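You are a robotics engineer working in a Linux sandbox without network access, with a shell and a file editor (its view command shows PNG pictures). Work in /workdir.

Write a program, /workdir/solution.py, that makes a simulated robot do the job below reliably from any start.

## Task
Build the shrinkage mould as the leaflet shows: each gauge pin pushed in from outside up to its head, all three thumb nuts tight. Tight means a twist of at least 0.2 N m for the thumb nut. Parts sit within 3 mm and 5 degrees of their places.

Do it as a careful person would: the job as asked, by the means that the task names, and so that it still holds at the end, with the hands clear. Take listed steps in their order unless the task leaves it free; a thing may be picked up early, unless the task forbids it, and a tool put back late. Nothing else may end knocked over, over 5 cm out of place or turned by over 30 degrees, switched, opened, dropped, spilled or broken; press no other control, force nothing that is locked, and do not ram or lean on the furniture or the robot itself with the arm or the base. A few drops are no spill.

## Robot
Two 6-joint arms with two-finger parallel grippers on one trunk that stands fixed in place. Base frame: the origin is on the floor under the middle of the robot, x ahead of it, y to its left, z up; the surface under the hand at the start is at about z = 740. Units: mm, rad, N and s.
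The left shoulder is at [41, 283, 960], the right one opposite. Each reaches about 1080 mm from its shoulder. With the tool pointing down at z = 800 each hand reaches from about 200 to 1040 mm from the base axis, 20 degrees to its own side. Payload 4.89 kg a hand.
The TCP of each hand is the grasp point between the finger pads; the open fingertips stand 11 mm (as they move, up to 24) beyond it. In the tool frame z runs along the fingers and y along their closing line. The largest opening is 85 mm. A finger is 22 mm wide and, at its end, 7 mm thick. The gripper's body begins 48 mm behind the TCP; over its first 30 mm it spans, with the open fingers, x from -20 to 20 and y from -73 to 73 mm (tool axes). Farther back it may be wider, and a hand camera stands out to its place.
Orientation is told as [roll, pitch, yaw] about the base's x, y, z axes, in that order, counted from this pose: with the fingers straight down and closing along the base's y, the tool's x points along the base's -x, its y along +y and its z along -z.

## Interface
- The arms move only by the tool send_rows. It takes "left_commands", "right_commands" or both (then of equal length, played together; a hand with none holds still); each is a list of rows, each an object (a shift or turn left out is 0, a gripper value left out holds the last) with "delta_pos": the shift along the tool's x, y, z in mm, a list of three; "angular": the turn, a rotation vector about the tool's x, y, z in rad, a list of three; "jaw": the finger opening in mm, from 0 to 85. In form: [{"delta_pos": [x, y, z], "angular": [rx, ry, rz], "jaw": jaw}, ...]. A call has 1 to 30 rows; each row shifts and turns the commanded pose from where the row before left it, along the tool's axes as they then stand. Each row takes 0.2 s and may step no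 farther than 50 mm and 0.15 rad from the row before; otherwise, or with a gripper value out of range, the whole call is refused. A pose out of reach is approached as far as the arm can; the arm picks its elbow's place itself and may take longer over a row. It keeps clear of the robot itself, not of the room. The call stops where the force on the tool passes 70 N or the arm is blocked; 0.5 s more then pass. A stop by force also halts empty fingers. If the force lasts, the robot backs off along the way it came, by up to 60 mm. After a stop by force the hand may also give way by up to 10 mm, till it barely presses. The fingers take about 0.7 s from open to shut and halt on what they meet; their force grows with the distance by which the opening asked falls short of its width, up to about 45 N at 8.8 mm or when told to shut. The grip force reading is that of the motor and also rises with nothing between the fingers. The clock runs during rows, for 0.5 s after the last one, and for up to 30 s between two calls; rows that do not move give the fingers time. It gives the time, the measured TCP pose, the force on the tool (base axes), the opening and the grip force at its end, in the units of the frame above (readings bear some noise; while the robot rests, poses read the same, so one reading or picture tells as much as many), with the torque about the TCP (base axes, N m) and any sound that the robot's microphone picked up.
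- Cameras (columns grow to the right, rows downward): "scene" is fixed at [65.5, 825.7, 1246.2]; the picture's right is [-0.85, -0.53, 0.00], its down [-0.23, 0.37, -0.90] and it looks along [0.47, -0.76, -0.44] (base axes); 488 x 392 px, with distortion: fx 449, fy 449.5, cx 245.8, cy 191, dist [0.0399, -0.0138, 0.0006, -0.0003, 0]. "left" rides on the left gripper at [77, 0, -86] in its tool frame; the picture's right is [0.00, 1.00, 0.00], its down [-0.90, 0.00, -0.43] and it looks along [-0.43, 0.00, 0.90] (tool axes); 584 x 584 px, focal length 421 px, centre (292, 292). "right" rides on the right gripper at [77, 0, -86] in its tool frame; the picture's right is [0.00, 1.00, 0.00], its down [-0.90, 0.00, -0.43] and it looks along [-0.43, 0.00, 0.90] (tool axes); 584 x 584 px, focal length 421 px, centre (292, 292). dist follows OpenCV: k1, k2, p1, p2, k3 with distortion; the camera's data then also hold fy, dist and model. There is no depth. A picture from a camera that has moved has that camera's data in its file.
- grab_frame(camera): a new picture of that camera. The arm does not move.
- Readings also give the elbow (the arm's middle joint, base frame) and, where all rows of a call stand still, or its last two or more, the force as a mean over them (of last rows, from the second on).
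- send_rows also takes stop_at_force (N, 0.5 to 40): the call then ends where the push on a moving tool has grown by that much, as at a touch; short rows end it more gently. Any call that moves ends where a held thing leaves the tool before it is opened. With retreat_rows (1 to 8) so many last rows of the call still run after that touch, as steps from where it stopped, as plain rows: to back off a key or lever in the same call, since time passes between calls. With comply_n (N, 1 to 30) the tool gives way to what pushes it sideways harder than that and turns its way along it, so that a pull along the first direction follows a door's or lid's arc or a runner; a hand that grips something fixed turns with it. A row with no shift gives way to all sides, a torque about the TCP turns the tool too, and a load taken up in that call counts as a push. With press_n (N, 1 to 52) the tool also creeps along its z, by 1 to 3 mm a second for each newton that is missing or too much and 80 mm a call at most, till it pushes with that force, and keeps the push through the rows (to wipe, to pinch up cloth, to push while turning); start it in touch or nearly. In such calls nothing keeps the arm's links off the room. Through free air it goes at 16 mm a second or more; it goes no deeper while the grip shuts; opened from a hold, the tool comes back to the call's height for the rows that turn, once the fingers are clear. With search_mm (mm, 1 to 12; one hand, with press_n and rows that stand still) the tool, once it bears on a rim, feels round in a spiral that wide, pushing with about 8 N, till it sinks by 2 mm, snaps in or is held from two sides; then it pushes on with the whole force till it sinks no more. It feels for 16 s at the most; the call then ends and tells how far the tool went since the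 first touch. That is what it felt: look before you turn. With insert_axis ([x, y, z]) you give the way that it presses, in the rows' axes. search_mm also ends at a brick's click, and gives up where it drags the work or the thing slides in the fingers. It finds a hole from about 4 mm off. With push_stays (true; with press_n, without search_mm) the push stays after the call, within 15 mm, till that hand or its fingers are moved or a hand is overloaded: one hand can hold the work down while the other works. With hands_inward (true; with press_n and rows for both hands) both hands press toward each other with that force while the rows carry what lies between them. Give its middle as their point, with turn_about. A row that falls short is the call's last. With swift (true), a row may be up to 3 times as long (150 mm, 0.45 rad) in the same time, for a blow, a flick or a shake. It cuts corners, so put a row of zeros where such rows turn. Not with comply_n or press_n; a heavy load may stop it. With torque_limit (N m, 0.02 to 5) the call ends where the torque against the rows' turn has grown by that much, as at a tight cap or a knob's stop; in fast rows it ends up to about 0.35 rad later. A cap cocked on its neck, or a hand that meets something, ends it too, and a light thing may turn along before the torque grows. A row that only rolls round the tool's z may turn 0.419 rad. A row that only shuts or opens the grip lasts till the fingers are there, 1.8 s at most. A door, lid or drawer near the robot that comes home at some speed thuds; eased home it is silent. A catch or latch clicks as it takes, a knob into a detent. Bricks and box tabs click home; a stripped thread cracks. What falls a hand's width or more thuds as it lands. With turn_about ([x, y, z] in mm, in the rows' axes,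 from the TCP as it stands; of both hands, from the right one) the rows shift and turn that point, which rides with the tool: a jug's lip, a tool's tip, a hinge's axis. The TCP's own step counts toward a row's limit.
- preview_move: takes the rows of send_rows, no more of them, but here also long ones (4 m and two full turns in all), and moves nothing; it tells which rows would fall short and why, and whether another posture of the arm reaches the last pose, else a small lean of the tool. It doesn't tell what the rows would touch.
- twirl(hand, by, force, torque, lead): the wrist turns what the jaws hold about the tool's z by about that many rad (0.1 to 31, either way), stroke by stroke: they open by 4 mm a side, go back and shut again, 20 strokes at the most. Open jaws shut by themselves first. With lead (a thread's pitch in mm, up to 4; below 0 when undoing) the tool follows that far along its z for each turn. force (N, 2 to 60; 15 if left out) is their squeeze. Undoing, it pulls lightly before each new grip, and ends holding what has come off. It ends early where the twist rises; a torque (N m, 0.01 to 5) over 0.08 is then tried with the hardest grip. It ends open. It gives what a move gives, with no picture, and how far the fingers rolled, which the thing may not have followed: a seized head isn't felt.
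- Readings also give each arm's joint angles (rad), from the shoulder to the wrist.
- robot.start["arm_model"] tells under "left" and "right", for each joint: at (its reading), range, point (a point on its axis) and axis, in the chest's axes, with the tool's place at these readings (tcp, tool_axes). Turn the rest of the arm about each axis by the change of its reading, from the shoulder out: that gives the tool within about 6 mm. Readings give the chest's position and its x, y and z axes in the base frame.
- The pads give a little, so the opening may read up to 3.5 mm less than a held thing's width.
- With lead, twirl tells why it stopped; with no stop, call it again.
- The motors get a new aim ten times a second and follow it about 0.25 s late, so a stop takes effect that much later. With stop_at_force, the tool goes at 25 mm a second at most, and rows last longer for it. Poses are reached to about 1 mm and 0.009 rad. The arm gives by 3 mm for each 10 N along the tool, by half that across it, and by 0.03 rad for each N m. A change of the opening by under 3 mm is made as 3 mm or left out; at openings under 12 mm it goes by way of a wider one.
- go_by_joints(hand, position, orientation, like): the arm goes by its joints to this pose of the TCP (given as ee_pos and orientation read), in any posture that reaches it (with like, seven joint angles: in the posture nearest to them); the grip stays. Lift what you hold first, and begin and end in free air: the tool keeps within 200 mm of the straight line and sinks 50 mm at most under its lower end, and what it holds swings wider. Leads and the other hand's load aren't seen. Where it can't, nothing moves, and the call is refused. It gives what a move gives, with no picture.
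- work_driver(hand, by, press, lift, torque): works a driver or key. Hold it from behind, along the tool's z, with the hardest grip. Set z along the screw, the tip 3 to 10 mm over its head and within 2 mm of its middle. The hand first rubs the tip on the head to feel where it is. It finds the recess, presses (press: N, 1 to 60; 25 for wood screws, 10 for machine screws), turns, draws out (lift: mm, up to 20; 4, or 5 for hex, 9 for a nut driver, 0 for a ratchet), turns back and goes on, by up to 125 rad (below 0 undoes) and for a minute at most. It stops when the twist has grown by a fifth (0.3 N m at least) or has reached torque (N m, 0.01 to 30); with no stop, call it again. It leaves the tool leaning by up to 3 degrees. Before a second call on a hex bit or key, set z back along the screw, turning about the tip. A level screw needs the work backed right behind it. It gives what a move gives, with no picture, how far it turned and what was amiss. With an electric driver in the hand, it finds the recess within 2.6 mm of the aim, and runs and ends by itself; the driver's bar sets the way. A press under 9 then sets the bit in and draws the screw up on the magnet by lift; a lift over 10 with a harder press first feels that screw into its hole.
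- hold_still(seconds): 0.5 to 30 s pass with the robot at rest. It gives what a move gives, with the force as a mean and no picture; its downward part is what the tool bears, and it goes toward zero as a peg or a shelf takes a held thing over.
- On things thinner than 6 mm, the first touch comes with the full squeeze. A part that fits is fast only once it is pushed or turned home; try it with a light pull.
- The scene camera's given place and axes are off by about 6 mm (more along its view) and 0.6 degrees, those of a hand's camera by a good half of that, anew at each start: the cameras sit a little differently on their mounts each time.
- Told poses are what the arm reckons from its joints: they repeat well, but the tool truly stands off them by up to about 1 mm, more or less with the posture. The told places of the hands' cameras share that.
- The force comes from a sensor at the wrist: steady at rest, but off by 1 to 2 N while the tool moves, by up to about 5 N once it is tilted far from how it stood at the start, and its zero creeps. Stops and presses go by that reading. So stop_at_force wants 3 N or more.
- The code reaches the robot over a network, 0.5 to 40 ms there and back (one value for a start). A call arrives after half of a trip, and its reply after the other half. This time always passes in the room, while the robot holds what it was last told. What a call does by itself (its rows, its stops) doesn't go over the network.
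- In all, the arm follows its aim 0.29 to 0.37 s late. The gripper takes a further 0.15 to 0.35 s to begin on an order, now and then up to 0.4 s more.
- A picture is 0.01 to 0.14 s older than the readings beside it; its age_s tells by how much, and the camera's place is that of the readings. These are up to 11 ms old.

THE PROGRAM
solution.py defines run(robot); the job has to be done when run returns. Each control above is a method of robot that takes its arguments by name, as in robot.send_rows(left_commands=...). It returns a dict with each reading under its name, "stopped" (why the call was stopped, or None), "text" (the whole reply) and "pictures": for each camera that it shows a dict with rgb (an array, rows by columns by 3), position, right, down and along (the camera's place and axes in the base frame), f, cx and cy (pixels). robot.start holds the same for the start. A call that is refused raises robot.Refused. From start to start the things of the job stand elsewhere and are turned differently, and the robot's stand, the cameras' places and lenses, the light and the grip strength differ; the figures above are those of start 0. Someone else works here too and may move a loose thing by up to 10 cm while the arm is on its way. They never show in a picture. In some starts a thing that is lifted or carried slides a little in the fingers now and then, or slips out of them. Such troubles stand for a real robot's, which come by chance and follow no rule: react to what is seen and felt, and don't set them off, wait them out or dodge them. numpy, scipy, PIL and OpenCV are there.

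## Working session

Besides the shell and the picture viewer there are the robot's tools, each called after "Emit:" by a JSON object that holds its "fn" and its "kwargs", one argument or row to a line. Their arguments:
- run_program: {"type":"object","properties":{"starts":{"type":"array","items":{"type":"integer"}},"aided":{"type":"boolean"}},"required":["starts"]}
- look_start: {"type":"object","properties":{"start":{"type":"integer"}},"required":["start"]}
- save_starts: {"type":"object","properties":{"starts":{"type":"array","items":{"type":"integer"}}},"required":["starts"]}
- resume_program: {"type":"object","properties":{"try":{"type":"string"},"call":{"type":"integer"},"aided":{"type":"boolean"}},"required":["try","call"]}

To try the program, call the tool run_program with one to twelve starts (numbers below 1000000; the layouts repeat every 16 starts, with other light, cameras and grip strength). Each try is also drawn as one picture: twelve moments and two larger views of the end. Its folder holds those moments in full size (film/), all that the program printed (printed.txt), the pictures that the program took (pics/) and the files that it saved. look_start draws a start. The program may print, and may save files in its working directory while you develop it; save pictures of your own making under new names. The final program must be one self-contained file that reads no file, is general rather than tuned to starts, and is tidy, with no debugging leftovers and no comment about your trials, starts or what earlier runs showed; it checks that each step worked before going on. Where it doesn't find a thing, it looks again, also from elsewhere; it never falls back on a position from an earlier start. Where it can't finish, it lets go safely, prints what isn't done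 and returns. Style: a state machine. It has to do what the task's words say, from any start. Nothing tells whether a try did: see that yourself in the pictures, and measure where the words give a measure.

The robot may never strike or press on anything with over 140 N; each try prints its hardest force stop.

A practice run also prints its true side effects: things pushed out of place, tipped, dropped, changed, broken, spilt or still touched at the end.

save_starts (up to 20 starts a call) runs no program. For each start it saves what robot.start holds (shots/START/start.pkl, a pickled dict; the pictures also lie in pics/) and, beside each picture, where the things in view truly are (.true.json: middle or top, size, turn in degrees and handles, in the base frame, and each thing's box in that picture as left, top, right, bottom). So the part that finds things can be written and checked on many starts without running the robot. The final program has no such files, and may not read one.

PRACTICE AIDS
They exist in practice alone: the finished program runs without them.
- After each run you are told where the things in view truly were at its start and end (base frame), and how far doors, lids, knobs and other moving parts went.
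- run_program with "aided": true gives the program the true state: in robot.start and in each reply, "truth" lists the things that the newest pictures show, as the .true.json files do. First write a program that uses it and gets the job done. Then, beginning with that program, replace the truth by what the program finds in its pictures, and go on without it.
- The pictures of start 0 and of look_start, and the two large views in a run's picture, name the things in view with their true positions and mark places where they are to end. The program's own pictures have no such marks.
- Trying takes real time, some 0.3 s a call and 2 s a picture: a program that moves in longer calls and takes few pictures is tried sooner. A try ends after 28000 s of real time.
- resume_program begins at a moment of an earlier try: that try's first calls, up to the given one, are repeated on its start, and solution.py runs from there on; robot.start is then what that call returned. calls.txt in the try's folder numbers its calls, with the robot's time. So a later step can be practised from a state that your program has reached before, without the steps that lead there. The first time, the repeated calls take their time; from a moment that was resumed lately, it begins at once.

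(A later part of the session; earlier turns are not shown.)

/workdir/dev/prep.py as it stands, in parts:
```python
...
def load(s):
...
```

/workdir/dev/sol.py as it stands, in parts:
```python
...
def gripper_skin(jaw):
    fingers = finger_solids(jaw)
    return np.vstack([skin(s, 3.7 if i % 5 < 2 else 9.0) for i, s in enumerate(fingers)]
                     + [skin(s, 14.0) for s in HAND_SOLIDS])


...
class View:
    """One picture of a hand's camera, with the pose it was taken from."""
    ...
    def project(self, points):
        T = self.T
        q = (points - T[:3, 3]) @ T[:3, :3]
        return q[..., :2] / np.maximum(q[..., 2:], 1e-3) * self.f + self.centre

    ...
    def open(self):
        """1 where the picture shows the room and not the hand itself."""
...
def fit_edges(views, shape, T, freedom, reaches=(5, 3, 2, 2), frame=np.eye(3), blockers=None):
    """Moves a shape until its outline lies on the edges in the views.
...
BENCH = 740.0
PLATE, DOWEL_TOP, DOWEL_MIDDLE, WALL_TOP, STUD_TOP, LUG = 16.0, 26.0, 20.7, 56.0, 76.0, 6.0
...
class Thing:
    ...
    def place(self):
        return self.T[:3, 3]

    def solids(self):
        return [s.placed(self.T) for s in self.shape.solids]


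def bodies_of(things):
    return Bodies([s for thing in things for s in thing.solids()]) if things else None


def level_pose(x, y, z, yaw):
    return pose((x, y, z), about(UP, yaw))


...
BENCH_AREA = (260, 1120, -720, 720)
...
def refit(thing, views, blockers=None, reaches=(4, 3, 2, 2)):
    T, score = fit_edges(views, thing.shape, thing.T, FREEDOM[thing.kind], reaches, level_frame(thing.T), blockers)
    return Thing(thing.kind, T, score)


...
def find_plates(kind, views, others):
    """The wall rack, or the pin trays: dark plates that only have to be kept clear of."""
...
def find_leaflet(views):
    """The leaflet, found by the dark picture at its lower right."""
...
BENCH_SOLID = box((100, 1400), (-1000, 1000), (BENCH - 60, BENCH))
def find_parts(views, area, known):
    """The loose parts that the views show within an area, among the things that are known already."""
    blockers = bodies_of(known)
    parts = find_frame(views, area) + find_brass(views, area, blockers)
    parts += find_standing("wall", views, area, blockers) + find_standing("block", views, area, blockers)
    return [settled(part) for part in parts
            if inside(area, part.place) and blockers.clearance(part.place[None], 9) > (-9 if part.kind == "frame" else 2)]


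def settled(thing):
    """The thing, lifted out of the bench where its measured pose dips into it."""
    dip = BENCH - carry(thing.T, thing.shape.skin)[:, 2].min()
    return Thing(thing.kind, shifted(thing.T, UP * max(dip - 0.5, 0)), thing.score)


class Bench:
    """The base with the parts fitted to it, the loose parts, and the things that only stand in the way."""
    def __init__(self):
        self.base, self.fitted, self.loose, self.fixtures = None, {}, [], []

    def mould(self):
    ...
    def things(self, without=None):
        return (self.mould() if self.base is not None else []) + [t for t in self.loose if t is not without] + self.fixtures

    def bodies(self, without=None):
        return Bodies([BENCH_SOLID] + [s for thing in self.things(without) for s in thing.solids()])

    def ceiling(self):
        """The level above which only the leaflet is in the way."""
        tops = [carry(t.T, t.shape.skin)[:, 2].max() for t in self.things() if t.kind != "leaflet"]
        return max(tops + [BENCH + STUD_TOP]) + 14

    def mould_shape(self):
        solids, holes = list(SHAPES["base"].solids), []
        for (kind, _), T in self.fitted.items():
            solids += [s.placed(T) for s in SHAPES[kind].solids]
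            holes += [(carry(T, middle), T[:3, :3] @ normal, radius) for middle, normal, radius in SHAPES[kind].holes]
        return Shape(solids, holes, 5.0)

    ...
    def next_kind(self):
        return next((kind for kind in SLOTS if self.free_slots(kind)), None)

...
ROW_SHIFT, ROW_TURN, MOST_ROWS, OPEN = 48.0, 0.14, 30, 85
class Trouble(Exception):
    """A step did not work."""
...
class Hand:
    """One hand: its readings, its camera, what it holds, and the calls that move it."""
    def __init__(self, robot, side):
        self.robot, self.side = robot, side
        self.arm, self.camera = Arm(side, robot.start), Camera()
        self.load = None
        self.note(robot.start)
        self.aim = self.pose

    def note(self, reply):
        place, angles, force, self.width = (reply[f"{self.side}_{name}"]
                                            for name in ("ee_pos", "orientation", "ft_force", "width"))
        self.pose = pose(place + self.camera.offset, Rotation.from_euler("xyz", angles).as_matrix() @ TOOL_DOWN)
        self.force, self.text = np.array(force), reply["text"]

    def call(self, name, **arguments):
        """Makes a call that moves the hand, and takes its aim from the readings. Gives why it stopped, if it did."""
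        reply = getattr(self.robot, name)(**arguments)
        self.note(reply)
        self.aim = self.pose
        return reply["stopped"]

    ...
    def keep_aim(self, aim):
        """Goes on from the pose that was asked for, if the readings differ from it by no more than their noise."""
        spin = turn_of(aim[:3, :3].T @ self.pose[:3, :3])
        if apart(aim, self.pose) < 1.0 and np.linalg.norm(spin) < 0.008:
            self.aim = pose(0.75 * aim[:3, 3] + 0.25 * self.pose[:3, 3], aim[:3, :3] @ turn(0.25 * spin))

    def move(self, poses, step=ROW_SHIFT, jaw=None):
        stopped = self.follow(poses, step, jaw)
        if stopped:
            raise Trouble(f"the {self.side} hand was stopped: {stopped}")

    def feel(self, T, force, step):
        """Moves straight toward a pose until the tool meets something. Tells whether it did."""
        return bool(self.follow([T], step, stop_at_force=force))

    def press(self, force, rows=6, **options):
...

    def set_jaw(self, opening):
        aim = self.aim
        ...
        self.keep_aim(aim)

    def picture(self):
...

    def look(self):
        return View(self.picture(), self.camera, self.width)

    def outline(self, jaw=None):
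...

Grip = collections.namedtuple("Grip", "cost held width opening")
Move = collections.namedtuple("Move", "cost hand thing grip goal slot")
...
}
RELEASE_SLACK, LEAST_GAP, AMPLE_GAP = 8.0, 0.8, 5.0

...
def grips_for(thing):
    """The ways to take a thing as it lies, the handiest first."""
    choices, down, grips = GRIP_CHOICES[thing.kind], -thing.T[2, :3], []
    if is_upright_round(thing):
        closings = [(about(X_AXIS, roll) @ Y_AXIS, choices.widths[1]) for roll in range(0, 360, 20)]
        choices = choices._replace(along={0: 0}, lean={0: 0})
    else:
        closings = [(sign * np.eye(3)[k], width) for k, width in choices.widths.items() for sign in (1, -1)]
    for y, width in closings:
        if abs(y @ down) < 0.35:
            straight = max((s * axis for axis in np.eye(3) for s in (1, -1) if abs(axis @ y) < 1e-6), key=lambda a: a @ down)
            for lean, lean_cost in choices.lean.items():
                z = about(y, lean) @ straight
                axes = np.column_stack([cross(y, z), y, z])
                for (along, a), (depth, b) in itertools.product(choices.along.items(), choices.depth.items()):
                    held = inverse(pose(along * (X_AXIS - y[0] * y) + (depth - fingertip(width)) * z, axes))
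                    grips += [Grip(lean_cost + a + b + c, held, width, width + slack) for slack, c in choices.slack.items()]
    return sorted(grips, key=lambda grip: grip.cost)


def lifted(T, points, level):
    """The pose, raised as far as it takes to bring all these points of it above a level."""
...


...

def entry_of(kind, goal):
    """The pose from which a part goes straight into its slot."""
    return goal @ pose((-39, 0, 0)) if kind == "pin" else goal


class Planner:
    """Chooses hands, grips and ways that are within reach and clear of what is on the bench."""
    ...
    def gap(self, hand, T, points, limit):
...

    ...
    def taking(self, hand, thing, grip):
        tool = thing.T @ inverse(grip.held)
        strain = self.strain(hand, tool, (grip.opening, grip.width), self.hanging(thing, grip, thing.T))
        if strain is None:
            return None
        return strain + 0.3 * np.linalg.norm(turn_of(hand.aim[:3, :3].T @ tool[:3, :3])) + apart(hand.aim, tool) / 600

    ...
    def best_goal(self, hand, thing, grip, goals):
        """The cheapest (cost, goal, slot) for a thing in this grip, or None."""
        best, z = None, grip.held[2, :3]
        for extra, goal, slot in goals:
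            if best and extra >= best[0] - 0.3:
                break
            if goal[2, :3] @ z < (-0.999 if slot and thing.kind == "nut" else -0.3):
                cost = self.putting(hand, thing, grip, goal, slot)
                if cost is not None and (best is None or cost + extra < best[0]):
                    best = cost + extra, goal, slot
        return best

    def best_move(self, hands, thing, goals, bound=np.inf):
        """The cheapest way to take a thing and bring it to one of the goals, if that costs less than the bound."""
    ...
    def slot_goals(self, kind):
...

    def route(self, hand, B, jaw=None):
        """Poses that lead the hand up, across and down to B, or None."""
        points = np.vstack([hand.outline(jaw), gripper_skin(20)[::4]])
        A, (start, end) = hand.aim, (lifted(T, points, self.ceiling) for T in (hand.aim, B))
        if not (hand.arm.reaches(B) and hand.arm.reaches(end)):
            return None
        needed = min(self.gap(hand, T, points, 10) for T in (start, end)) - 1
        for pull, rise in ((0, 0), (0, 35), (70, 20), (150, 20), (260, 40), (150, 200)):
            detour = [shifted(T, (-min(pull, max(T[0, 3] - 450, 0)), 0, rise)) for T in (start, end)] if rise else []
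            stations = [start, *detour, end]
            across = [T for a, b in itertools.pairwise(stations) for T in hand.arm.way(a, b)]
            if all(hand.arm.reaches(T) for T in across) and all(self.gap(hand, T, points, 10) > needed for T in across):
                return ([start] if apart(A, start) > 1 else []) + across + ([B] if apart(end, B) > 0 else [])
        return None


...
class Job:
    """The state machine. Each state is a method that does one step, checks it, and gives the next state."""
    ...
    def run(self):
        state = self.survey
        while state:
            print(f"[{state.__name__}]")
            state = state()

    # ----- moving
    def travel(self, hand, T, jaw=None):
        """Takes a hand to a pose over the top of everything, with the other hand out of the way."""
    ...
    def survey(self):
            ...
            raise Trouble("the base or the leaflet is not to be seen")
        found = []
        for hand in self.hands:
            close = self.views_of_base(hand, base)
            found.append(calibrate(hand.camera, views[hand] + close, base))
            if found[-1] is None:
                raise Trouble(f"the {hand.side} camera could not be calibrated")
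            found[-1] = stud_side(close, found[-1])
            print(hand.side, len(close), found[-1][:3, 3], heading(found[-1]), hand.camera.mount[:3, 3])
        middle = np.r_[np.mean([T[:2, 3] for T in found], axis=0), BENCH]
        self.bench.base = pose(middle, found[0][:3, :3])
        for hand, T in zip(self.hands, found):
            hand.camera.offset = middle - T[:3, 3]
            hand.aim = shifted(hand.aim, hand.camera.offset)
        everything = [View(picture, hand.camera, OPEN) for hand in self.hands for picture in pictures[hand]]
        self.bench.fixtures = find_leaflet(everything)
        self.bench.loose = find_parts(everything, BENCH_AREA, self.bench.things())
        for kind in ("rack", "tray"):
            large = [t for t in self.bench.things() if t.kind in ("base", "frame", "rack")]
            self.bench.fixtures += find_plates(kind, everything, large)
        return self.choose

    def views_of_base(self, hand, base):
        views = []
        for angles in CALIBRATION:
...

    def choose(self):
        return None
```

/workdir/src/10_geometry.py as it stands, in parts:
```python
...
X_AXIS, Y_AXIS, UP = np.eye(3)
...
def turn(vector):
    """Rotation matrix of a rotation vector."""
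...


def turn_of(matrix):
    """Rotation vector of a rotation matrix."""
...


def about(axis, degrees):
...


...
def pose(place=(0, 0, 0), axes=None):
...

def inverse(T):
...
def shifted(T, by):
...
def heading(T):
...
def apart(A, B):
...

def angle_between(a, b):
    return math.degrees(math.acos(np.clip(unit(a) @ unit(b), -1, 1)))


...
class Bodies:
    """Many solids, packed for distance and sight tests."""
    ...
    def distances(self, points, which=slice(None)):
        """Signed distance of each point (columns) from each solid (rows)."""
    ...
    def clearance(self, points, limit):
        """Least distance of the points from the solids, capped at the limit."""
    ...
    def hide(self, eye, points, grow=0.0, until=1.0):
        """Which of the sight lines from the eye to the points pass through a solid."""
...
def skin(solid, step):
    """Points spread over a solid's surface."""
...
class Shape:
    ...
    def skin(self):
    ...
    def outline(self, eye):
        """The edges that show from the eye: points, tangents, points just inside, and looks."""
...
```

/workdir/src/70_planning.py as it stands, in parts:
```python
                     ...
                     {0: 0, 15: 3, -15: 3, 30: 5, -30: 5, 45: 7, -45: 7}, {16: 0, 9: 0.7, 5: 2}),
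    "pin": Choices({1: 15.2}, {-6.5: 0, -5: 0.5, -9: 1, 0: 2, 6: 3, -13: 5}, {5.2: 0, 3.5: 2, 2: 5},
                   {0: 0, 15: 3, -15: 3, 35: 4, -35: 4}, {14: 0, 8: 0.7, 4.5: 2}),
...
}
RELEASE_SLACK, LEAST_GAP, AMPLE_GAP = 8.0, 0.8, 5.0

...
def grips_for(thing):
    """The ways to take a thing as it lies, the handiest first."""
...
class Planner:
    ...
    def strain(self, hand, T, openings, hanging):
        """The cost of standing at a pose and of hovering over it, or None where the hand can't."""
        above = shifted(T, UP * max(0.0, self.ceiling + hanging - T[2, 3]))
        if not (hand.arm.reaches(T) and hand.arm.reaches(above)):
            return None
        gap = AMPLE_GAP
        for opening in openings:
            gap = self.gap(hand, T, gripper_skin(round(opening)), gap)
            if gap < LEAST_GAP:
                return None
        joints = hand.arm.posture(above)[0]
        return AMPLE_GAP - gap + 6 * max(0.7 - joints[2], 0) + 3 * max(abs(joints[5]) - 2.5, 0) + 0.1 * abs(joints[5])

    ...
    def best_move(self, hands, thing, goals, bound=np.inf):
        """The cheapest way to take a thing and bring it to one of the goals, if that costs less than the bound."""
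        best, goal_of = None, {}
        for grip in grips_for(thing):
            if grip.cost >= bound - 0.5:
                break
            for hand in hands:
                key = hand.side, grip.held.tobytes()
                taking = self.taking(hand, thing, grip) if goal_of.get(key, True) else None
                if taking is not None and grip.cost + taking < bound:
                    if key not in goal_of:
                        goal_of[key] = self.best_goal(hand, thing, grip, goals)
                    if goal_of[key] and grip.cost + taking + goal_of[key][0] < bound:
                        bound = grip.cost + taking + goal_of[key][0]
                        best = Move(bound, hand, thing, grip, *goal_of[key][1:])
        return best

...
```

```bash
cd /workdir; python3 - <<'E'
p='/workdir/src/60_arms.py'; s=open(p).read()
s=s.replace('''        self.load = None
        self.note''','''        self.load, self.bias = None, np.zeros(3)
        self.note''')
s=s.replace("pose(place + self.camera.offset, Rot","pose(place + self.bias, Rot")
s=s.replace('''        spin = turn_of(aim[:3, :3].T @ self.pose[:3, :3])
        if apart(aim, self.pose) < 1.0 and np.linalg.norm(spin) < 0.008:
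            self.aim = pose(0.75 * aim[:3, 3] + 0.25 * self.pose[:3, 3], aim[:3, :3] @ turn(0.25 * spin))
''','''        if apart(aim, self.pose) < 1.2 and turned(aim, self.pose) < 0.5:
            self.aim = aim
''')
s=s.replace('''        return View(self.picture(), self.camera, self.width)
''','''        """A new view. Its camera's place tells the tool's pose more finely than the readings do."""
        view = View(self.picture(), self.camera, self.width)
        dbg('   look-aim', view.tool[:3, 3] - self.aim[:3, 3], turn_of(view.tool[:3, :3] @ self.aim[:3, :3].T) * 1e3)  #DBG
        self.bias += 0.4 * (view.tool - self.pose)[:3, 3]
        self.aim = self.pose = view.tool
        return view
''')
s=s.replace('''        self.aim = self.pose
        return reply["stopped"]''','''        self.aim = self.pose
        if reply["stopped"] or name != "send_rows" or "press_n" in arguments: dbg('   call', name, {k: v for k, v in arguments.items() if 'commands' not in k}, reply["stopped"], self.force, self.width, '|', extra_text(reply["text"]))  #DBG
        return reply["stopped"]''')
open(p,'w').write(s)
p='/workdir/src/10_geometry.py'; s=open(p).read()
s=s.replace('''def angle_between(''','''def turned(A, B):
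    return math.degrees(math.acos(np.clip(((A[:3, :3] * B[:3, :3]).sum() - 1) / 2, -1, 1)))


def angle_between(''')
open(p,'w').write(s)

p='/workdir/src/70_planning.py'; s=open(p).read()
s=s.replace("0.3 * np.linalg.norm(turn_of(hand.aim[:3, :3].T @ tool[:3, :3]))","turned(hand.aim, tool) / 200")
s=s.replace('''"cost held width opening")''','''"cost held width opening sound")''')
s=s.replace('''                    grips += [Grip(lean_cost + a + b + c, held, width, width + slack) for slack, c in choices.slack.items()]
''','''                    cost = lean_cost + a + b
                    grips += [Grip(cost + c, held, width, width + slack, cost < 5) for slack, c in choices.slack.items()]
''')
s=s.replace('''            if goal[2, :3] @ z < (-0.999 if slot and thing.kind == "nut" else -0.3):''','''            if goal[2, :3] @ z < (-0.999 if slot and thing.kind == "nut" else -0.3) and (grip.sound or not slot):''')
s=s.replace('''    def route(self''','''    def rest_goals(self, hands, thing):
        """Free places on the bench where a thing can be put down the right way up, and from where it can go on."""
        others, goals, spots = bodies_of(self.bench.things(thing)), [], []
        grid = self.bench.spots
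        room = others.distances(grid + 12 * UP).min(0)
        detour = sum(np.linalg.norm(grid - place, axis=1) for place in (thing.place, self.bench.base[:3, 3]))
        for index in np.argsort(detour - 4 * np.minimum(room, 110)):
            if room[index] > 40 and len(goals) < 30 and all(np.linalg.norm(grid[index] - s) > 70 for s in spots):
                spots.append(grid[index])
                poses = [level_pose(*grid[index], yaw) @ RESTS[thing.kind] for yaw in range(0, 360, 30)]
                poses = [T for T in poses if others.clearance(carry(T, thing.shape.skin), 25) >= 25]
                if poses and self.best_move(hands, Thing(thing.kind, poses[0]), self.slot_goals(thing.kind), 9):
                    goals += [(0.3 * len(spots), T, None) for T in poses]
        return goals

    def route(self''')
s=s.replace('''RELEASE_SLACK, LEAST''','''RESTS = {"wall": pose((0, 0, 20)), "block": pose((0, 0, 20)), "pin": pose((-10, 0, 7.5)), "frame": pose(),
         "nut": pose((0, 0, 30), about(Y_AXIS, 90))}
RELEASE_SLACK, LEAST''')
s=s.replace('''def entry_of(''','''def plan_move(bench, hands, things):
    """The best next move for any of these things: into its slot or, failing that, to a handier place."""
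    best = None
    for direct in (True, False):
        for thing in things:
            planner = Planner(bench, thing)
            goals = planner.slot_goals(thing.kind) if direct else planner.rest_goals(hands, thing)
            if not (direct and thing.kind == "pin" and abs(thing.T[2, 0]) > 1e-6):
                best = planner.best_move(hands, thing, goals, best.cost if best else np.inf) or best
        if best:
            return best
    return None


def entry_of(''')
open(p,'w').write(s)

p='/workdir/src/55_bench.py'; s=open(p).read()
s=s.replace('''        self.base, self.fitted, self.loose, self.fixtures = None, {}, [], []
''','''        self.base, self.fitted, self.loose, self.fixtures, self.spots = None, {}, [], [], None

    def mark_out(self):
        """Notes spots that surely are on the bench, as they lie between the things that stand on it."""
        corners = np.vstack([carry(t.T, t.shape.skin[::5])[:, :2] for t in self.things()])
        hull = cv2.convexHull(corners.astype(np.float32))
        grid = itertools.product(range(*BENCH_AREA[:2], 25), range(*BENCH_AREA[2:], 25))
        self.spots = np.array([(x, y, BENCH) for x, y in grid if cv2.pointPolygonTest(hull, (x, y), True) > 30])
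''')
s=s.replace('''def settled(thing):
    """The thing, lifted out of the bench where its measured pose dips into it."""
''','''def settled(thing, under):
    """The thing, laid level if it is a pin that lies flat, and lifted where it dips into the bench."""
    if thing.kind == "pin" and abs(thing.T[2, 0]) < 0.16:
        for level in BENCH + np.array([7.5, 15.5, PLATE + 7.5]):
            T = level_pose(*thing.place[:2], level, heading(thing.T))
            if abs(level - thing.place[2]) < 2.5 and -0.9 < under.clearance(carry(T, thing.shape.skin), 2) < 1:
                return Thing("pin", T, thing.score)
''')
s=s.replace('''    return [settled(part) for part in parts
''','''    under = Bodies([BENCH_SOLID] + [s for thing in known for s in thing.solids()])
    return [settled(part, under) for part in parts
''')
open(p,'w').write(s)

p='/workdir/src/80_job.py'; s=open(p).read()
s=s.replace('''            hand.aim = shifted(hand.aim, hand.camera.offset)
''','''            hand.aim, hand.bias = shifted(hand.aim, hand.camera.offset), hand.bias + hand.camera.offset
''')
s=s.replace('''            self.bench.fixtures += find_plates(kind, everything, large)
''','''            self.bench.fixtures += find_plates(kind, everything, large)
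        self.bench.loose = [settled(part, self.bench.bodies(part)) for part in self.bench.loose]
        self.bench.mark_out()
        dbg_things(self.bench)  #DBG
''')
s=s.replace('''            print(f"[{state.__name__}]")
            state = state()
''','''            dbg(f"[{state.__name__}]")  #DBG
            try:
                state = state()
            except Trouble as trouble:
                print(f"{state.__name__}: {trouble}")
                state = None
''')
s=s.replace("            print(hand.side, len(close), found[-1][:3, 3], heading(found[-1]), hand.camera.mount[:3, 3])\n","            dbg(hand.side, len(close), found[-1][:3, 3], heading(found[-1]), hand.camera.mount[:3, 3])  #DBG\n")
a=s.index("    def choose(self):")
s=s[:a]+'''    # ----- taking a part

    def choose(self):
        kind = self.bench.next_kind()
        if kind is None:
            return None
        self.move = plan_move(self.bench, self.hands, [t for t in self.bench.loose if t.kind == kind])
        if self.move is None:
            raise Trouble(f"no {kind} can be taken")
        dbg_move(self.move)  #DBG
        return self.inspect

    def hover(self, hand, T):
        return lifted(T, np.vstack([hand.outline(), gripper_skin(20)]), self.bench.ceiling())

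    def look_twice(self, hand, hover):
        """A view from beside a hovering pose, and one from that pose itself."""
        planner, views = Planner(self.bench), []
        beside = [shifted(hover, about(UP, heading(hover)) @ (x, y, 10)) for x in (-35, 20) for y in (-65, 65)]
        beside = sorted(beside[:2], key=lambda T: apart(T, hand.aim)) + beside[2:]
        for T in [next((T for T in beside if planner.gap(hand, T, hand.outline(OPEN), 9) >= 9 and planner.route(hand, T)),
                       shifted(hover, 25 * UP)), hover]:
            self.travel(hand, T, OPEN)
            views.append(hand.look())
        return views

    def inspect(self):
        """Looks closely at the chosen part, and plans the move anew from where it truly is."""
        _, hand, thing, grip, _, _ = self.move
        views = self.look_twice(hand, self.hover(hand, thing.T @ inverse(grip.held)))
        blockers = bodies_of(self.bench.things(thing))
        seen = refit(thing, views, blockers, (7, 5, 3, 2, 2))
        dbg('   seen %.2f' % seen.score, seen.place - thing.place, 'yaw %.2f rise %.1f z %.1f' % (heading(seen.T) - heading(thing.T), math.degrees(math.asin(seen.T[2, 0])), seen.place[2] - BENCH)); dbg_draw('inspect', views, [seen])  #DBG
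        if seen.score < 0.45:
            raise Trouble(f"the {thing.kind} is not where it was")
        seen = settled(seen, self.bench.bodies(thing))
        thing.T, thing.score = seen.T, seen.score
        self.move = plan_move(self.bench, [hand], [thing]) if self.move.slot else plan_move(self.bench, self.hands, [thing])
        if self.move is None:
            raise Trouble(f"the {thing.kind} can't be taken")
        dbg_move(self.move)  #DBG
        return self.pick if self.move.hand is hand else self.inspect

    def pick(self):
        _, hand, thing, grip, _, _ = self.move
        tool = thing.T @ inverse(grip.held)
        hover = self.hover(hand, tool)
        self.travel(hand, hover, grip.opening)
        hand.move([shifted(tool, 45 * UP)])
        hand.feel(shifted(tool, 5 * UP), 6, 5) or hand.feel(tool, 5, 2.5)
        if apart(hand.aim, tool) > 2:
            hand.move([hover])
            raise Trouble(f"the fingers met something on their way to the {thing.kind}")
        tool = hand.aim
        hand.set_jaw(0)
        dbg('   width', hand.width, hand.force, hand.pose[:3, 3] - tool[:3, 3])  #DBG
        if not -4 < hand.width - grip.width < 2.5:
            hand.set_jaw(grip.opening)
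            hand.move([hover])
            raise Trouble(f"the fingers did not shut on the {thing.kind}")
        self.bench.loose.remove(thing)
        hand.load = Thing(thing.kind, inverse(tool) @ thing.T)
        hand.move([shifted(hand.aim, 3 * UP), shifted(hand.aim, 10 * UP), self.hover(hand, hand.aim)], 15)
        return self.carry

    # ----- bringing it to its place

    def carry(self):
        _, hand, thing, grip, goal, slot = self.move
        self.travel(hand, self.hover(hand, (entry_of(thing.kind, goal) if slot else goal) @ inverse(hand.load.T)))
        view = hand.look()
        held = hand.load.T
        T, score = fit_edges([view], thing.shape, view.tool @ held, (1, 0.3, 0.5, 0.3, 1, 0.3), (4, 3, 2, 2), view.tool[:3, :3])
        change = inverse(view.tool) @ T
        dbg('   in hand %.2f' % score, change[:3, 3] - held[:3, 3], np.degrees(turn_of(change[:3, :3] @ held[:3, :3].T)), hand.width, hand.force)  #DBG
        if not slot:
            dbg_draw('carry', [view], [Thing(thing.kind, T)], 1)  #DBG
            return self.put_down
        blockers = bodies_of([Thing(thing.kind, T)] + self.bench.loose)
        base, score = fit_edges([view], self.bench.mould_shape(), self.bench.base, (1, 1, 0.1, 0, 0, 0.3), (4, 3, 2), blockers=blockers)
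        dbg('   mould %.2f' % score, base[:3, 3] - self.bench.base[:3, 3], '%.2f' % (heading(base) - heading(self.bench.base)))  #DBG
        self.move = self.move._replace(goal=base @ inverse(self.bench.base) @ goal)
        self.bench.base = base
        dbg_draw('carry', [view], [Thing(thing.kind, T), self.bench], 1)  #DBG
        return {"pin": self.push_in, "nut": self.screw_on}.get(thing.kind, self.seat)

    def short_of_goal(self):
        """How far the held part is from its goal, along the goal's axes."""
        return (inverse(self.move.goal) @ self.move.hand.pose @ self.move.hand.load.T)[:3, 3]

    def lower(self, tool, free, force):
        """Brings the tool down to a pose, feeling its way over the last part."""
        hand = self.move.hand
        hand.move([self.hover(hand, tool), shifted(tool, free * UP)], 25)
        return hand.feel(shifted(tool, -2.5 * UP), force, 2)

    def let_go(self):
        hand = self.move.hand
        hand.set_jaw(self.move.grip.width + RELEASE_SLACK)
        thing, hand.load = hand.load, None
        thing.T = hand.pose @ thing.T
        hand.move([shifted(hand.aim, 8 * UP), self.hover(hand, hand.aim)], 25)
        return thing

    def put_down(self):
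        _, hand, thing, _, goal, _ = self.move
        self.lower(goal @ inverse(hand.load.T), 10, 4)
        dbg('   down', self.short_of_goal(), hand.force)  #DBG
        self.let_go()
        self.bench.loose.append(Thing(thing.kind, goal))
        return self.choose

    def seat(self):
        _, hand, thing, _, goal, _ = self.move
        self.lower(goal @ inverse(hand.load.T), {"wall": 14, "block": 44, "frame": 24}[thing.kind], 12)
        dbg('   down', self.short_of_goal(), hand.force)  #DBG
        if self.short_of_goal()[2] > 1.8:
            hand.press(15, search_mm=3)
            dbg('   searched', self.short_of_goal(), hand.force)  #DBG
        if self.short_of_goal()[2] > 1.8:
            raise Trouble(f"the {thing.kind} does not go down")
        self.let_go()
        return self.check

    def push_in(self):
        _, hand, thing, _, goal, _ = self.move
        entry = entry_of("pin", goal) @ inverse(hand.load.T)
        hand.move([self.hover(hand, entry), shifted(entry, 25 * UP)], 25)
        if hand.feel(entry, 6, 5):
            raise Trouble("something is in the way of the pin")
        dbg_draw('entry', [hand.look()], [Thing("pin", hand.aim @ hand.load.T), self.bench], 1)  #DBG
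        hand.feel(goal @ pose((3, 0, 0)) @ inverse(hand.load.T), 15, 2)
        dbg('   in', self.short_of_goal(), hand.force)  #DBG
        if self.short_of_goal()[0] < -1.5:
            hand.press(20, search_mm=4, insert_axis=hand.load.T[:3, 0].tolist())
            dbg('   searched', self.short_of_goal(), hand.force)  #DBG
        if self.short_of_goal()[0] < -1.5:
            raise Trouble("the pin does not go in")
        self.let_go()
        return self.check

    def screw_on(self):
        _, hand, thing, _, goal, _ = self.move
        self.lower(goal @ inverse(hand.load.T), 20, 4)
        dbg('   down', self.short_of_goal(), hand.force)  #DBG
        for _ in range(4):
            stopped = hand.call("twirl", hand=hand.side, by=31, torque=0.4, lead=1.25)
            dbg('   twirled', self.short_of_goal(), hand.force)  #DBG
            if stopped:
                break
        self.let_go()
        return self.check

    def check(self):
        _, hand, thing, _, goal, slot = self.move
        view = hand.look()
        seen = refit(Thing(thing.kind, goal), [view], bodies_of(self.bench.things()))
        dbg('   check %.2f' % seen.score, (inverse(goal) @ seen.T)[:3, 3], '%.1f' % turned(goal, seen.T)); dbg_draw('check', [view], [seen], 1)  #DBG
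        self.bench.fitted[slot] = inverse(self.bench.base) @ goal
        return self.choose


def run(robot):
    DBG['robot'] = robot  #DBG
    Job(robot).run()
'''
open(p,'w').write(s)
E
cat > dev/dbg.py <<'E'


import time
np.set_printoptions(precision=2,suppress=True,linewidth=200)
DBG={'n':0}
def dbg(*a): print(*a)
def extra_text(t): return ' / '.join(l for l in t.split('\n') if not l.startswith(('left_','right_','chest','clock')))[:400]
def dbg_things(b):
    for t in b.things(): print('  ',t.kind,'%.2f'%t.score,t.place,'yaw %.0f rise %.1f'%(heading(t.T),math.degrees(math.asin(np.clip(t.T[2,0],-1,1)))))
def dbg_move(m):
    tool=m.thing.T@inverse(m.grip.held); t2=m.goal@inverse(m.grip.held)
    print('   MOVE %s %s at'%(m.hand.side,m.thing.kind),np.round(m.thing.place),'->',m.slot or np.round(m.goal[:3,3]),'cost %.1f grip %.1f open %.0f'%(m.cost,m.grip.cost,m.grip.opening),'held',np.round(m.grip.held[:3,3],1),'lean %.0f/%.0f'%(angle_between(tool[:3,2],-UP),angle_between(t2[:3,2],-UP)),'cpu %.0f'%time.process_time())
def dbg_draw(name,views,items,whole=0):
    ims=[]; DBG['n']+=1
    for v in views:
        if whole: sc=1.5; M=np.array([[sc,0,.25],[0,sc,.25]]); size=876
        else:
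            t=items[0]; uv=v.project(t.place); r=np.linalg.norm(t.shape.skin,axis=1).max()*1.1+12
            size=600; sc=size/(2*r*v.f/np.linalg.norm(t.place-v.eye)); M=np.array([[sc,0,size/2-uv[0]*sc],[0,sc,size/2-uv[1]*sc]])
        im=cv2.warpAffine(v.rgb[:,:,::-1].copy(),M,(size,size),flags=cv2.INTER_CUBIC)
        for k,t in enumerate(items):
            shape,T=(t.mould_shape(),t.base) if isinstance(t,Bench) else (t.shape,t.T)
            p=carry(T,shape.outline(carry(inverse(T),v.eye))[0]); p=p[~v.fingers.hide(v.eye,p,0.3,0.995)]
            for u in v.project(p)*sc+M[:,2]:
                if abs(u).max()<1e4: cv2.circle(im,(int(u[0]*16),int(u[1]*16)),15,(0,0,255) if k==0 else (0,255,0),-1,cv2.LINE_AA,4)
        ims.append(im)
    f='d%03d_%s.jpg'%(DBG['n'],name); cv2.imwrite(f,np.hstack(ims),[1,88]); print('   ->',f)
E
cat > dev/build.sh <<'E'
#!/bin/bash
# build.sh [extra files]: src + dev/dbg.py -> solution.py and dev/sol.py;  build.sh final: strips #DBG lines
cd /workdir
if [ "$1" = final ]; then cat src/*.py | grep -v '#DBG$' > solution.py; else cat src/*.py dev/dbg.py > dev/sol.py; cat dev/sol.py "$@" > solution.py; fi
python3 -c "import ast;ast.parse(open('/workdir/solution.py').read())"
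E
dev/build.sh
cat > dev/t4.py <<'E'
# offline planner test on run pictures
from prep import *
st=pickle.load(open('shots/0/start.pkl','rb'))
class R: start=st
hands=[Hand(R,h) for h in('left','right')]
s=int(sys.argv[1]); sv,V,base=load(s); b=Bench(); b.base=shifted(base.T,UP*(BENCH-base.place[2])); b.fixtures=find_leaflet(sv); b.loose=find_parts(sv,BENCH_AREA,b.things())
for kind in("rack","tray"): b.fixtures+=find_plates(kind,sv,[t for t in b.things() if t.kind in("base","frame","rack")])
b.mark_out()
for i in range(30):
    k=b.next_kind()
    if not k: break
    m=plan_move(b,hands,[t for t in b.loose if t.kind==k])
    if not m: print('none',k); break
    dbg_move(m); b.loose.remove(m.thing); m.hand.aim=m.goal@inverse(m.grip.held)
    if m.slot: b.fitted[m.slot]=inverse(b.base)@m.goal
    else: b.loose.append(Thing(k,m.goal))
E
python3 dev/t4.py 1
```

```text
   MOVE right wall at [ 674. -290.  767.] -> ('wall', 0) cost 1.1 grip 0.0 open 26 held [ 0.   0.  17.5] lean 0/0 cpu 17
   MOVE right wall at [ 812. -290.  766.] -> ('wall', 1) cost 0.7 grip 0.0 open 26 held [ 0.   0.  17.5] lean 0/0 cpu 17
   MOVE right wall at [ 766. -290.  767.] -> ('wall', 2) cost 0.7 grip 0.0 open 26 held [ 0.   0.  17.5] lean 0/0 cpu 17
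   MOVE right wall at [ 720. -290.  767.] -> ('wall', 3) cost 2.2 grip 1.5 open 26 held [ 0.   0.  28.5] lean 0/0 cpu 17
   MOVE right block at [571.  34. 760.] -> ('block', 0) cost 0.5 grip 0.0 open 34 held [ 0.   0.  18.4] lean 0/0 cpu 18
   MOVE right block at [ 713. -483.  760.] -> ('block', 1) cost 0.7 grip 0.0 open 34 held [ 0.   0.  18.4] lean 0/0 cpu 18
   MOVE right block at [ 696. -434.  760.] -> ('block', 2) cost 0.6 grip 0.0 open 34 held [ 0.   0.  18.4] lean 0/0 cpu 18
   MOVE right block at [ 604. -317.  760.] -> ('block', 4) cost 0.8 grip 0.0 open 34 held [ 0.   0.  18.4] lean 0/0 cpu 19
   MOVE right block at [ 870. -286.  760.] -> ('block', 5) cost 1.1 grip 0.0 open 34 held [ 0.   0.  18.4] lean 0/0 cpu 19
   MOVE right block at [ 564. -546.  760.] -> ('block', 3) cost 1.6 grip 0.0 open 34 held [ 0.   0.  18.4] lean 0/0 cpu 19
   MOVE left pin at [508. 154. 748.] -> ('pin', 5) cost 4.6 grip 1.0 open 29 held [-9.   0.  19.3] lean 0/0 cpu 26
   MOVE right pin at [ 583. -250.  748.] -> ('pin', 0) cost 4.6 grip 1.0 open 29 held [-9.   0.  19.3] lean 0/0 cpu 31
   MOVE right pin at [539. -68. 748.] -> ('pin', 1) cost 4.5 grip 1.0 open 29 held [ 9.   0.  19.3] lean 0/0 cpu 35
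   MOVE right pin at [ 589. -404.  748.] -> ('pin', 2) cost 5.0 grip 1.0 open 29 held [ 9.   0.  19.3] lean 0/0 cpu 38
   MOVE left pin at [458. 227. 748.] -> ('pin', 3) cost 5.0 grip 3.0 open 29 held [ 9.  0. 21.] lean 0/0 cpu 39
   MOVE left pin at [605. 430. 748.] -> ('pin', 4) cost 5.4 grip 3.0 open 29 held [-9.  0. 21.] lean 0/0 cpu 40
   MOVE left frame at [729. 227. 740.] -> ('frame', 0) cost 0.7 grip 0.0 open 71 held [ 0.   0.  27.2] lean 0/0 cpu 40
   MOVE left nut at [889. 386. 753.] -> [785. 205. 770.] cost 3.9 grip 1.3 open 42 held [ 0.   0.  19.5] lean 26/60 cpu 49
   MOVE left nut at [785. 205. 770.] -> ('nut', 0) cost 0.6 grip 0.0 open 42 held [ 0.  0. 18.] lean 0/0 cpu 50
   MOVE left nut at [782. 412. 753.] -> [760. 205. 770.] cost 4.3 grip 1.3 open 42 held [ 0.   0.  19.5] lean 27/60 cpu 63
   MOVE left nut at [760. 205. 770.] -> ('nut', 2) cost 1.8 grip 0.0 open 42 held [ 0.  0. 18.] lean 0/0 cpu 65
   MOVE left nut at [814. 523. 753.] -> [635. 180. 770.] cost 7.9 grip 2.3 open 42 held [ 0.   0.  19.5] lean 17/70 cpu 78
   MOVE right nut at [635. 180. 770.] -> ('nut', 1) cost 1.1 grip 0.0 open 42 held [ 0.  0. 18.] lean 0/0 cpu 79
```

```bash
cd /workdir; python3 - <<'E'
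p='/workdir/src/70_planning.py'; s=open(p).read()
s=s.replace('''            gap = self.gap(hand, T, gripper_skin(round(opening)), gap)
            if gap < LEAST_GAP:
                return None
''','''            points = gripper_skin(round(opening))
            least = self.gap(hand, T, points, AMPLE_GAP)
            if least < LEAST_GAP:
                return None
            if least < gap:
                gap = min(gap, 2 * least, self.gap(hand, shifted(T, 3 * UP), points, AMPLE_GAP))
''')
s=s.replace("RELEASE_SLACK, LEAST_GAP, AMPLE_GAP = 8.0, 0.8, 5.0","RELEASE_SLACK, LEAST_GAP, AMPLE_GAP = 8.0, 0.8, 4.0")
s=s.replace("{-6.5: 0, -5: 0.5, -9: 1, 0: 2,","{-6.5: 0, -5: 0.5, -9: 1.5, 0: 2,")
s=s.replace('''        best, goal_of = None, {}
        for grip in grips_for(thing):
            if grip.cost >= bound - 0.5:
                break
''','''        best, goal_of = None, {}
        for grip in grips_for(thing):
            if grip.cost >= bound - 1.0:
                break
''')
s=s.replace('''            for hand in hands:
                key = hand.side, grip.held.tobytes()
''','''            tilts = [goal[2, :3] @ grip.held[2, :3] for _, goal, _ in goals[:1]]
            for hand in hands if tilts and tilts[0] < -0.3 else ():
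                key = hand.side, grip.held.tobytes()
''')
open(p,'w').write(s)
E
dev/build.sh; python3 dev/t4.py 1 | tail -14
```

```text
   MOVE right block at [ 564. -546.  760.] -> ('block', 3) cost 1.6 grip 0.0 open 34 held [ 0.   0.  18.4] lean 0/0 cpu 17
   MOVE left pin at [605. 430. 748.] -> ('pin', 2) cost 1.9 grip 0.0 open 29 held [ 6.5  0.  19.3] lean 0/0 cpu 21
   MOVE left pin at [539. -68. 748.] -> ('pin', 5) cost 1.7 grip 0.0 open 29 held [-6.5  0.  19.3] lean 0/0 cpu 24
   MOVE left pin at [508. 154. 748.] -> ('pin', 4) cost 1.7 grip 0.0 open 29 held [-6.5  0.  19.3] lean 0/0 cpu 26
   MOVE right pin at [ 583. -250.  748.] -> ('pin', 1) cost 1.9 grip 0.0 open 29 held [-6.5  0.  19.3] lean 0/0 cpu 27
   MOVE left pin at [458. 227. 748.] -> ('pin', 3) cost 1.9 grip 0.0 open 29 held [ 6.5  0.  19.3] lean 0/0 cpu 27
   MOVE right pin at [ 589. -404.  748.] -> ('pin', 0) cost 2.1 grip 0.0 open 29 held [-6.5  0.  19.3] lean 0/0 cpu 28
   MOVE left frame at [729. 227. 740.] -> ('frame', 0) cost 0.6 grip 0.0 open 71 held [ 0.   0.  27.2] lean 0/0 cpu 28
   MOVE left nut at [889. 386. 753.] -> [785. 205. 770.] cost 2.5 grip 1.0 open 42 held [ 0.  0. 18.] lean 26/60 cpu 29
   MOVE left nut at [785. 205. 770.] -> ('nut', 0) cost 0.7 grip 0.0 open 42 held [ 0.  0. 18.] lean 0/0 cpu 30
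   MOVE left nut at [782. 412. 753.] -> [760. 205. 770.] cost 2.7 grip 1.0 open 42 held [ 0.  0. 18.] lean 35/52 cpu 40
   MOVE left nut at [760. 205. 770.] -> ('nut', 2) cost 1.8 grip 0.0 open 42 held [ 0.  0. 18.] lean 0/0 cpu 42
   MOVE left nut at [814. 523. 753.] -> [635. 180. 770.] cost 6.6 grip 1.0 open 42 held [ 0.  0. 18.] lean 27/60 cpu 54
   MOVE right nut at [635. 180. 770.] -> ('nut', 1) cost 1.0 grip 0.0 open 42 held [ 0.  0. 18.] lean 0/0 cpu 54
```

Emit:
{"fn": "run_program", "kwargs": {
  "starts": [1,3]
}}

```text
start 1: the program ran to its end; ended at 278 s after 159 calls; force stops 0; side effects: none; picture: runs/007_start1/film.png
truly, at the start (base frame, mm): mould base middle [745.0, -34.0, 778.0], turned 92.0 degrees; mould wall middle [674.0, -290.0, 768.0], turned -90.0 degrees; mould wall middle [720.0, -290.0, 768.0], turned -90.0 degrees; mould wall middle [766.0, -290.0, 768.0], turned -90.0 degrees; mould wall middle [812.0, -290.0, 768.0], turned -90.0 degrees; end block middle [869.0, -286.0, 760.0], turned 26.0 degrees; gauge pin middle [591.0, 436.0, 748.0], turned -22.0 degrees; end block middle [571.0, 34.0, 760.0], turned 132.0 degrees; gauge pin middle [461.0, 243.0, 748.0], turned -99.0 degrees; end block middle [564.0, -546.0, 760.0], turned -95.0 degrees; gauge pin middle [519.0, 143.0, 748.0], turned 134.0 degrees; end block middle [604.0, -317.0, 760.0], turned 29.0 degrees; gauge pin middle [603.0, -398.0, 748.0], turned -157.0 degrees; end block middle [713.0, -482.0, 760.0], turned -105.0 degrees; gauge pin middle [533.0, -82.0, 748.0], turned 68.0 degrees; end block middle [696.0, -434.0, 760.0], turned 96.0 degrees
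truly, at the end (base frame, mm): mould base middle [745.0, -34.0, 778.0], turned 92.0 degrees; mould wall middle [820.0, -31.0, 776.0], turned -88.0 degrees; mould wall middle [671.0, -36.0, 776.0], turned -88.0 degrees; mould wall middle [771.0, -33.0, 776.0], turned -88.0 degrees; mould wall middle [721.0, -34.0, 776.0], turned -88.0 degrees; end block middle [798.0, -121.0, 776.0], turned -88.0 degrees; gauge pin middle [591.0, 436.0, 748.0], turned -22.0 degrees; end block middle [486.0, 29.0, 754.0], turned -75.0 degrees; gauge pin middle [461.0, 243.0, 748.0], turned -99.0 degrees; end block middle [564.0, -546.0, 760.0], turned -95.0 degrees; gauge pin middle [519.0, 143.0, 748.0], turned 134.0 degrees; end block middle [604.0, -317.0, 760.0], turned 29.0 degrees; gauge pin middle [603.0, -398.0, 748.0], turned -157.0 degrees; end block middle [713.0, -482.0, 760.0], turned -105.0 degrees; gauge pin middle [533.0, -82.0, 748.0], turned 68.0 degrees; end block middle [696.0, -434.0, 760.0], turned 96.0 degrees

   look-aim [0.02 0.32 0.16] [ 0.3  -4.86 -1.07]
   seen 0.79 [-0.08 -0.35 -0.14] yaw -0.03 rise 0.1 z 27.8
   -> d010_inspect.jpg
   MOVE right wall at [ 720. -291.  768.] -> ('wall', 3) cost 1.9 grip 1.5 open 26 held [ 0.   0.  28.5] lean 0/0 cpu 30
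[pick]
   width 9.9 [-0.3  0.9  0.3] [-0.1   0.    0.36]
[carry]
   look-aim [-0.57  0.19  0.89] [ 3.55 -2.48  2.02]
   in hand 0.74 [0.46 0.15 0.23] [0.05 0.02 0.08] 9.9 [ 0.   0.2 -5.3]
   mould 0.70 [ 0.13 -0.23  0.05] -0.06
   -> d011_carry.jpg
[seat]
   down [-0.12 -0.09  0.02] [-2.1 -1.8  2.5]
[check]
   look-aim [ 0.06  0.05 -0.07] [-1.46  0.51  0.51]
   check 0.84 [0.41 0.32 0.05] 0.6
   -> d012_check.jpg
[choose]
   MOVE right block at [ 870. -287.  760.] -> ('block', 0) cost 0.9 grip 0.0 open 34 held [ 0.   0.  18.4] lean 0/0 cpu 31
[inspect]
   look-aim [-0.72 -0.16  0.5 ] [ 0.09  1.22 -5.01]
   look-aim [-0.75 -0.73 -0.12] [-5.4  -0.09  0.43]
   seen 0.84 [-0.38  0.26  1.  ] yaw -0.34 rise 0.2 z 20.5
   -> d013_inspect.jpg
   MOVE right block at [ 869. -287.  761.] -> ('block', 0) cost 0.3 grip 0.0 open 34 held [ 0.   0.  18.4] lean 0/0 cpu 31
[pick]
   width 18.0 [-0.6  0.5  0.5] [0.61 0.3  0.39]
[carry]
   look-aim [ 0.35 -0.06 -0.17] [-0.7   0.45 -0.02]
   in hand 0.62 [-0.19  0.25  0.35] [-0.14 -1.3   0.15] 18.0 [ 0.5  0.5 -2.1]
   mould 0.70 [ 0.25  0.41 -0.02] 0.05
   -> d014_carry.jpg
[seat]
   down [-0.58 -0.35  0.94] [-1.5 -0.1  4.2]
[check]
   look-aim [ 0.54 -0.23  0.15] [-0.79 -1.    0.43]
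   check 0.91 [-0.44 -0.24  0.78] 0.1
   -> d015_check.jpg
[choose]
   MOVE right block at [571.  34. 760.] -> ('block', 1) cost 0.7 grip 0.0 open 34 held [ 0.   0.  18.4] lean 0/0 cpu 32
[inspect]
   look-aim [-0.5   0.09  0.73] [-0.15  2.84 -1.42]
   look-aim [ 0.31  0.22 -0.18] [-0.16  2.98 -2.44]
   seen 0.80 [-0.29  0.53 -1.19] yaw -0.07 rise -0.0 z 19.0
   -> d016_inspect.jpg
   MOVE right block at [571.  34. 760.] -> ('block', 1) cost 0.2 grip 0.0 open 34 held [ 0.   0.  18.4] lean 0/0 cpu 33
[pick]
   width 18.0 [0.4 0.4 0.8] [ 0.29 -0.1  -0.89]
   call send_rows {} stopped in row 8 (right hand): the held thing left the tool; the commanded pose is now the measured one [0.2 0.4 0.3] 0.0 | right joints allow a turn about the tool's z of: [3.142, -2.793] / stopped in row 8 (right hand): the held thing left the tool; the commanded pose is now the measured one
pick: the right hand was stopped: stopped in row 8 (right hand): the held thing left the tool; the commanded pose is now the measured one

start 3: the program ran to its end; ended at 200 s after 112 calls; force stops 0; side effects: pm wall is still touched; picture: runs/007_start3/film.png
truly, at the start (base frame, mm): mould base middle [649.0, 111.0, 778.0], turned 93.0 degrees; mould wall middle [573.0, -178.0, 768.0], turned -90.0 degrees; mould wall middle [619.0, -178.0, 768.0], turned -90.0 degrees; mould wall middle [665.0, -178.0, 768.0], turned -90.0 degrees; mould wall middle [711.0, -178.0, 768.0], turned -90.0 degrees; end block middle [437.0, 167.0, 760.0], turned -39.0 degrees; gauge pin middle [393.0, 365.0, 756.0], turned -79.0 degrees; end block middle [668.0, -347.0, 760.0], turned -52.0 degrees; gauge pin middle [565.0, 609.0, 748.0], turned -52.0 degrees; end block middle [774.0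, -133.0, 760.0], turned -7.0 degrees; gauge pin middle [473.0, 503.0, 748.0], turned -90.0 degrees; end block middle [361.0, -249.0, 760.0], turned 5.0 degrees; gauge pin middle [610.0, -365.0, 748.0], turned 60.0 degrees; end block middle [461.0, 101.0, 760.0], turned 157.0 degrees; gauge pin middle [545.0, -428.0, 748.0], turned -79.0 degrees; end block middle [497.0, -307.0, 760.0], turned 61.0 degrees
truly, at the end (base frame, mm): mould base middle [649.0, 111.0, 778.0], turned 93.0 degrees; mould wall middle [724.0, 116.0, 776.0], turned -87.0 degrees; mould wall middle [623.0, 110.0, 776.0], turned -87.0 degrees; mould wall middle [665.0, -178.0, 768.0], turned -90.0 degrees; mould wall middle [673.0, 113.0, 776.0], turned -87.0 degrees; end block middle [437.0, 167.0, 760.0], turned -39.0 degrees; gauge pin middle [393.0, 365.0, 756.0], turned -79.0 degrees; end block middle [668.0, -347.0, 760.0], turned -52.0 degrees; gauge pin middle [565.0, 609.0, 748.0], turned -52.0 degrees; end block middle [774.0, -133.0, 760.0], turned -7.0 degrees; gauge pin middle [473.0, 503.0, 748.0], turned -90.0 degrees; end block middle [361.0, -249.0, 760.0], turned 5.0 degrees; gauge pin middle [610.0, -365.0, 748.0], turned 60.0 degrees; end block middle [461.0, 101.0, 760.0], turned 157.0 degrees; gauge pin middle [545.0, -428.0, 748.0], turned -79.0 degrees; end block middle [497.0, -307.0, 760.0], turned 61.0 degrees
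 17.5] lean 0/0 cpu 25
[inspect]
   look-aim [-0.52 -0.56  0.12] [-3.56  0.76  0.05]
   look-aim [ 0.34  0.47 -0.69] [ 1.56  0.31 -0.29]
   seen 0.78 [-0.31  0.24  0.3 ] yaw -0.01 rise -0.3 z 27.9
   -> d004_inspect.jpg
   MOVE right wall at [ 711. -178.  768.] -> ('wall', 1) cost 0.4 grip 0.0 open 26 held [ 0.   0.  17.5] lean 0/0 cpu 25
[pick]
   width 10.0 [1.1 0.9 0.5] [-0.22  0.19  0.11]
[carry]
   look-aim [-0.66 -0.3   0.14] [ 2.95 -2.61  1.02]
   in hand 0.68 [-0.15  0.3   0.16] [0.1  0.22 0.  ] 10.0 [ 0.4  0.6 -5.7]
   mould 0.72 [-0.03  0.17  0.01] -0.03
   -> d005_carry.jpg
[seat]
   down [ 0.09 -0.11  0.19] [ 0.3  1.1 -0.3]
[check]
   look-aim [ 0.34 -0.04  0.21] [-1.13  1.12 -0.85]
   check 0.85 [-0.43 -0.05  0.69] 0.6
   -> d006_check.jpg
[choose]
   MOVE right wall at [ 619. -178.  768.] -> ('wall', 2) cost 0.8 grip 0.0 open 26 held [ 0.   0.  17.5] lean 0/0 cpu 26
[inspect]
   look-aim [-0.2  -0.21 -0.13] [-0.11  0.99 -0.15]
   look-aim [0.21 0.33 0.97] [-3.49 -3.97 -2.03]
   seen 0.80 [-0.06 -0.66  0.63] yaw 0.02 rise -0.0 z 28.3
   -> d007_inspect.jpg
   MOVE right wall at [ 619. -179.  768.] -> ('wall', 2) cost 0.4 grip 0.0 open 26 held [ 0.   0.  17.5] lean 0/0 cpu 26
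[pick]
   width 10.0 [0.5 0.8 0.4] [ 0.18 -0.16 -0.09]
[carry]
   look-aim [ 0.19 -0.01 -0.26] [0.62 1.33 0.19]
   in hand 0.42 [-0.23 -0.1   0.05] [-0.04  0.3  -0.05] 10.0 [-0.4  0.9 -5.9]
   mould 0.67 [ 0.4  -0.02  0.02] -0.01
   -> d008_carry.jpg
[seat]
   call send_rows {'stop_at_force': 12} stopped in row 8 (right hand): the force on the tool changed by as much as was asked; the commanded pose now lies on the row's line, as far along as the tool got [-0.1 -0.3 -5.1] 10.0 | right joints allow a turn about the tool's z of: [4.014, -1.92] / stopped in row 8 (right hand): the force on the tool changed by as much as was asked; the commanded pose now lies on the row's line, as far along as the tool got
   down [-0.46 -0.27  4.38] [-0.1 -0.3 -5.1]
   call send_rows {'press_n': 15, 'search_mm': 3} stopped in row 6 (right hand): it sank and bears again, or is held from two sides; the commanded pose is now the measured one [ 1.2  0.7 -3.3] 10.0 | right joints allow a turn about the tool's z of: [4.014, -1.92] / the right tool went since the first touch: [-1.1, -0.9, 0.0] / stopped in row 6 (right hand): it sank and bears again, or is held from two sides; the commanded pose is now the measured one
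   searched [-1.39  0.78  4.18] [ 1.2  0.7 -3.3]
seat: the wall does not go down
```

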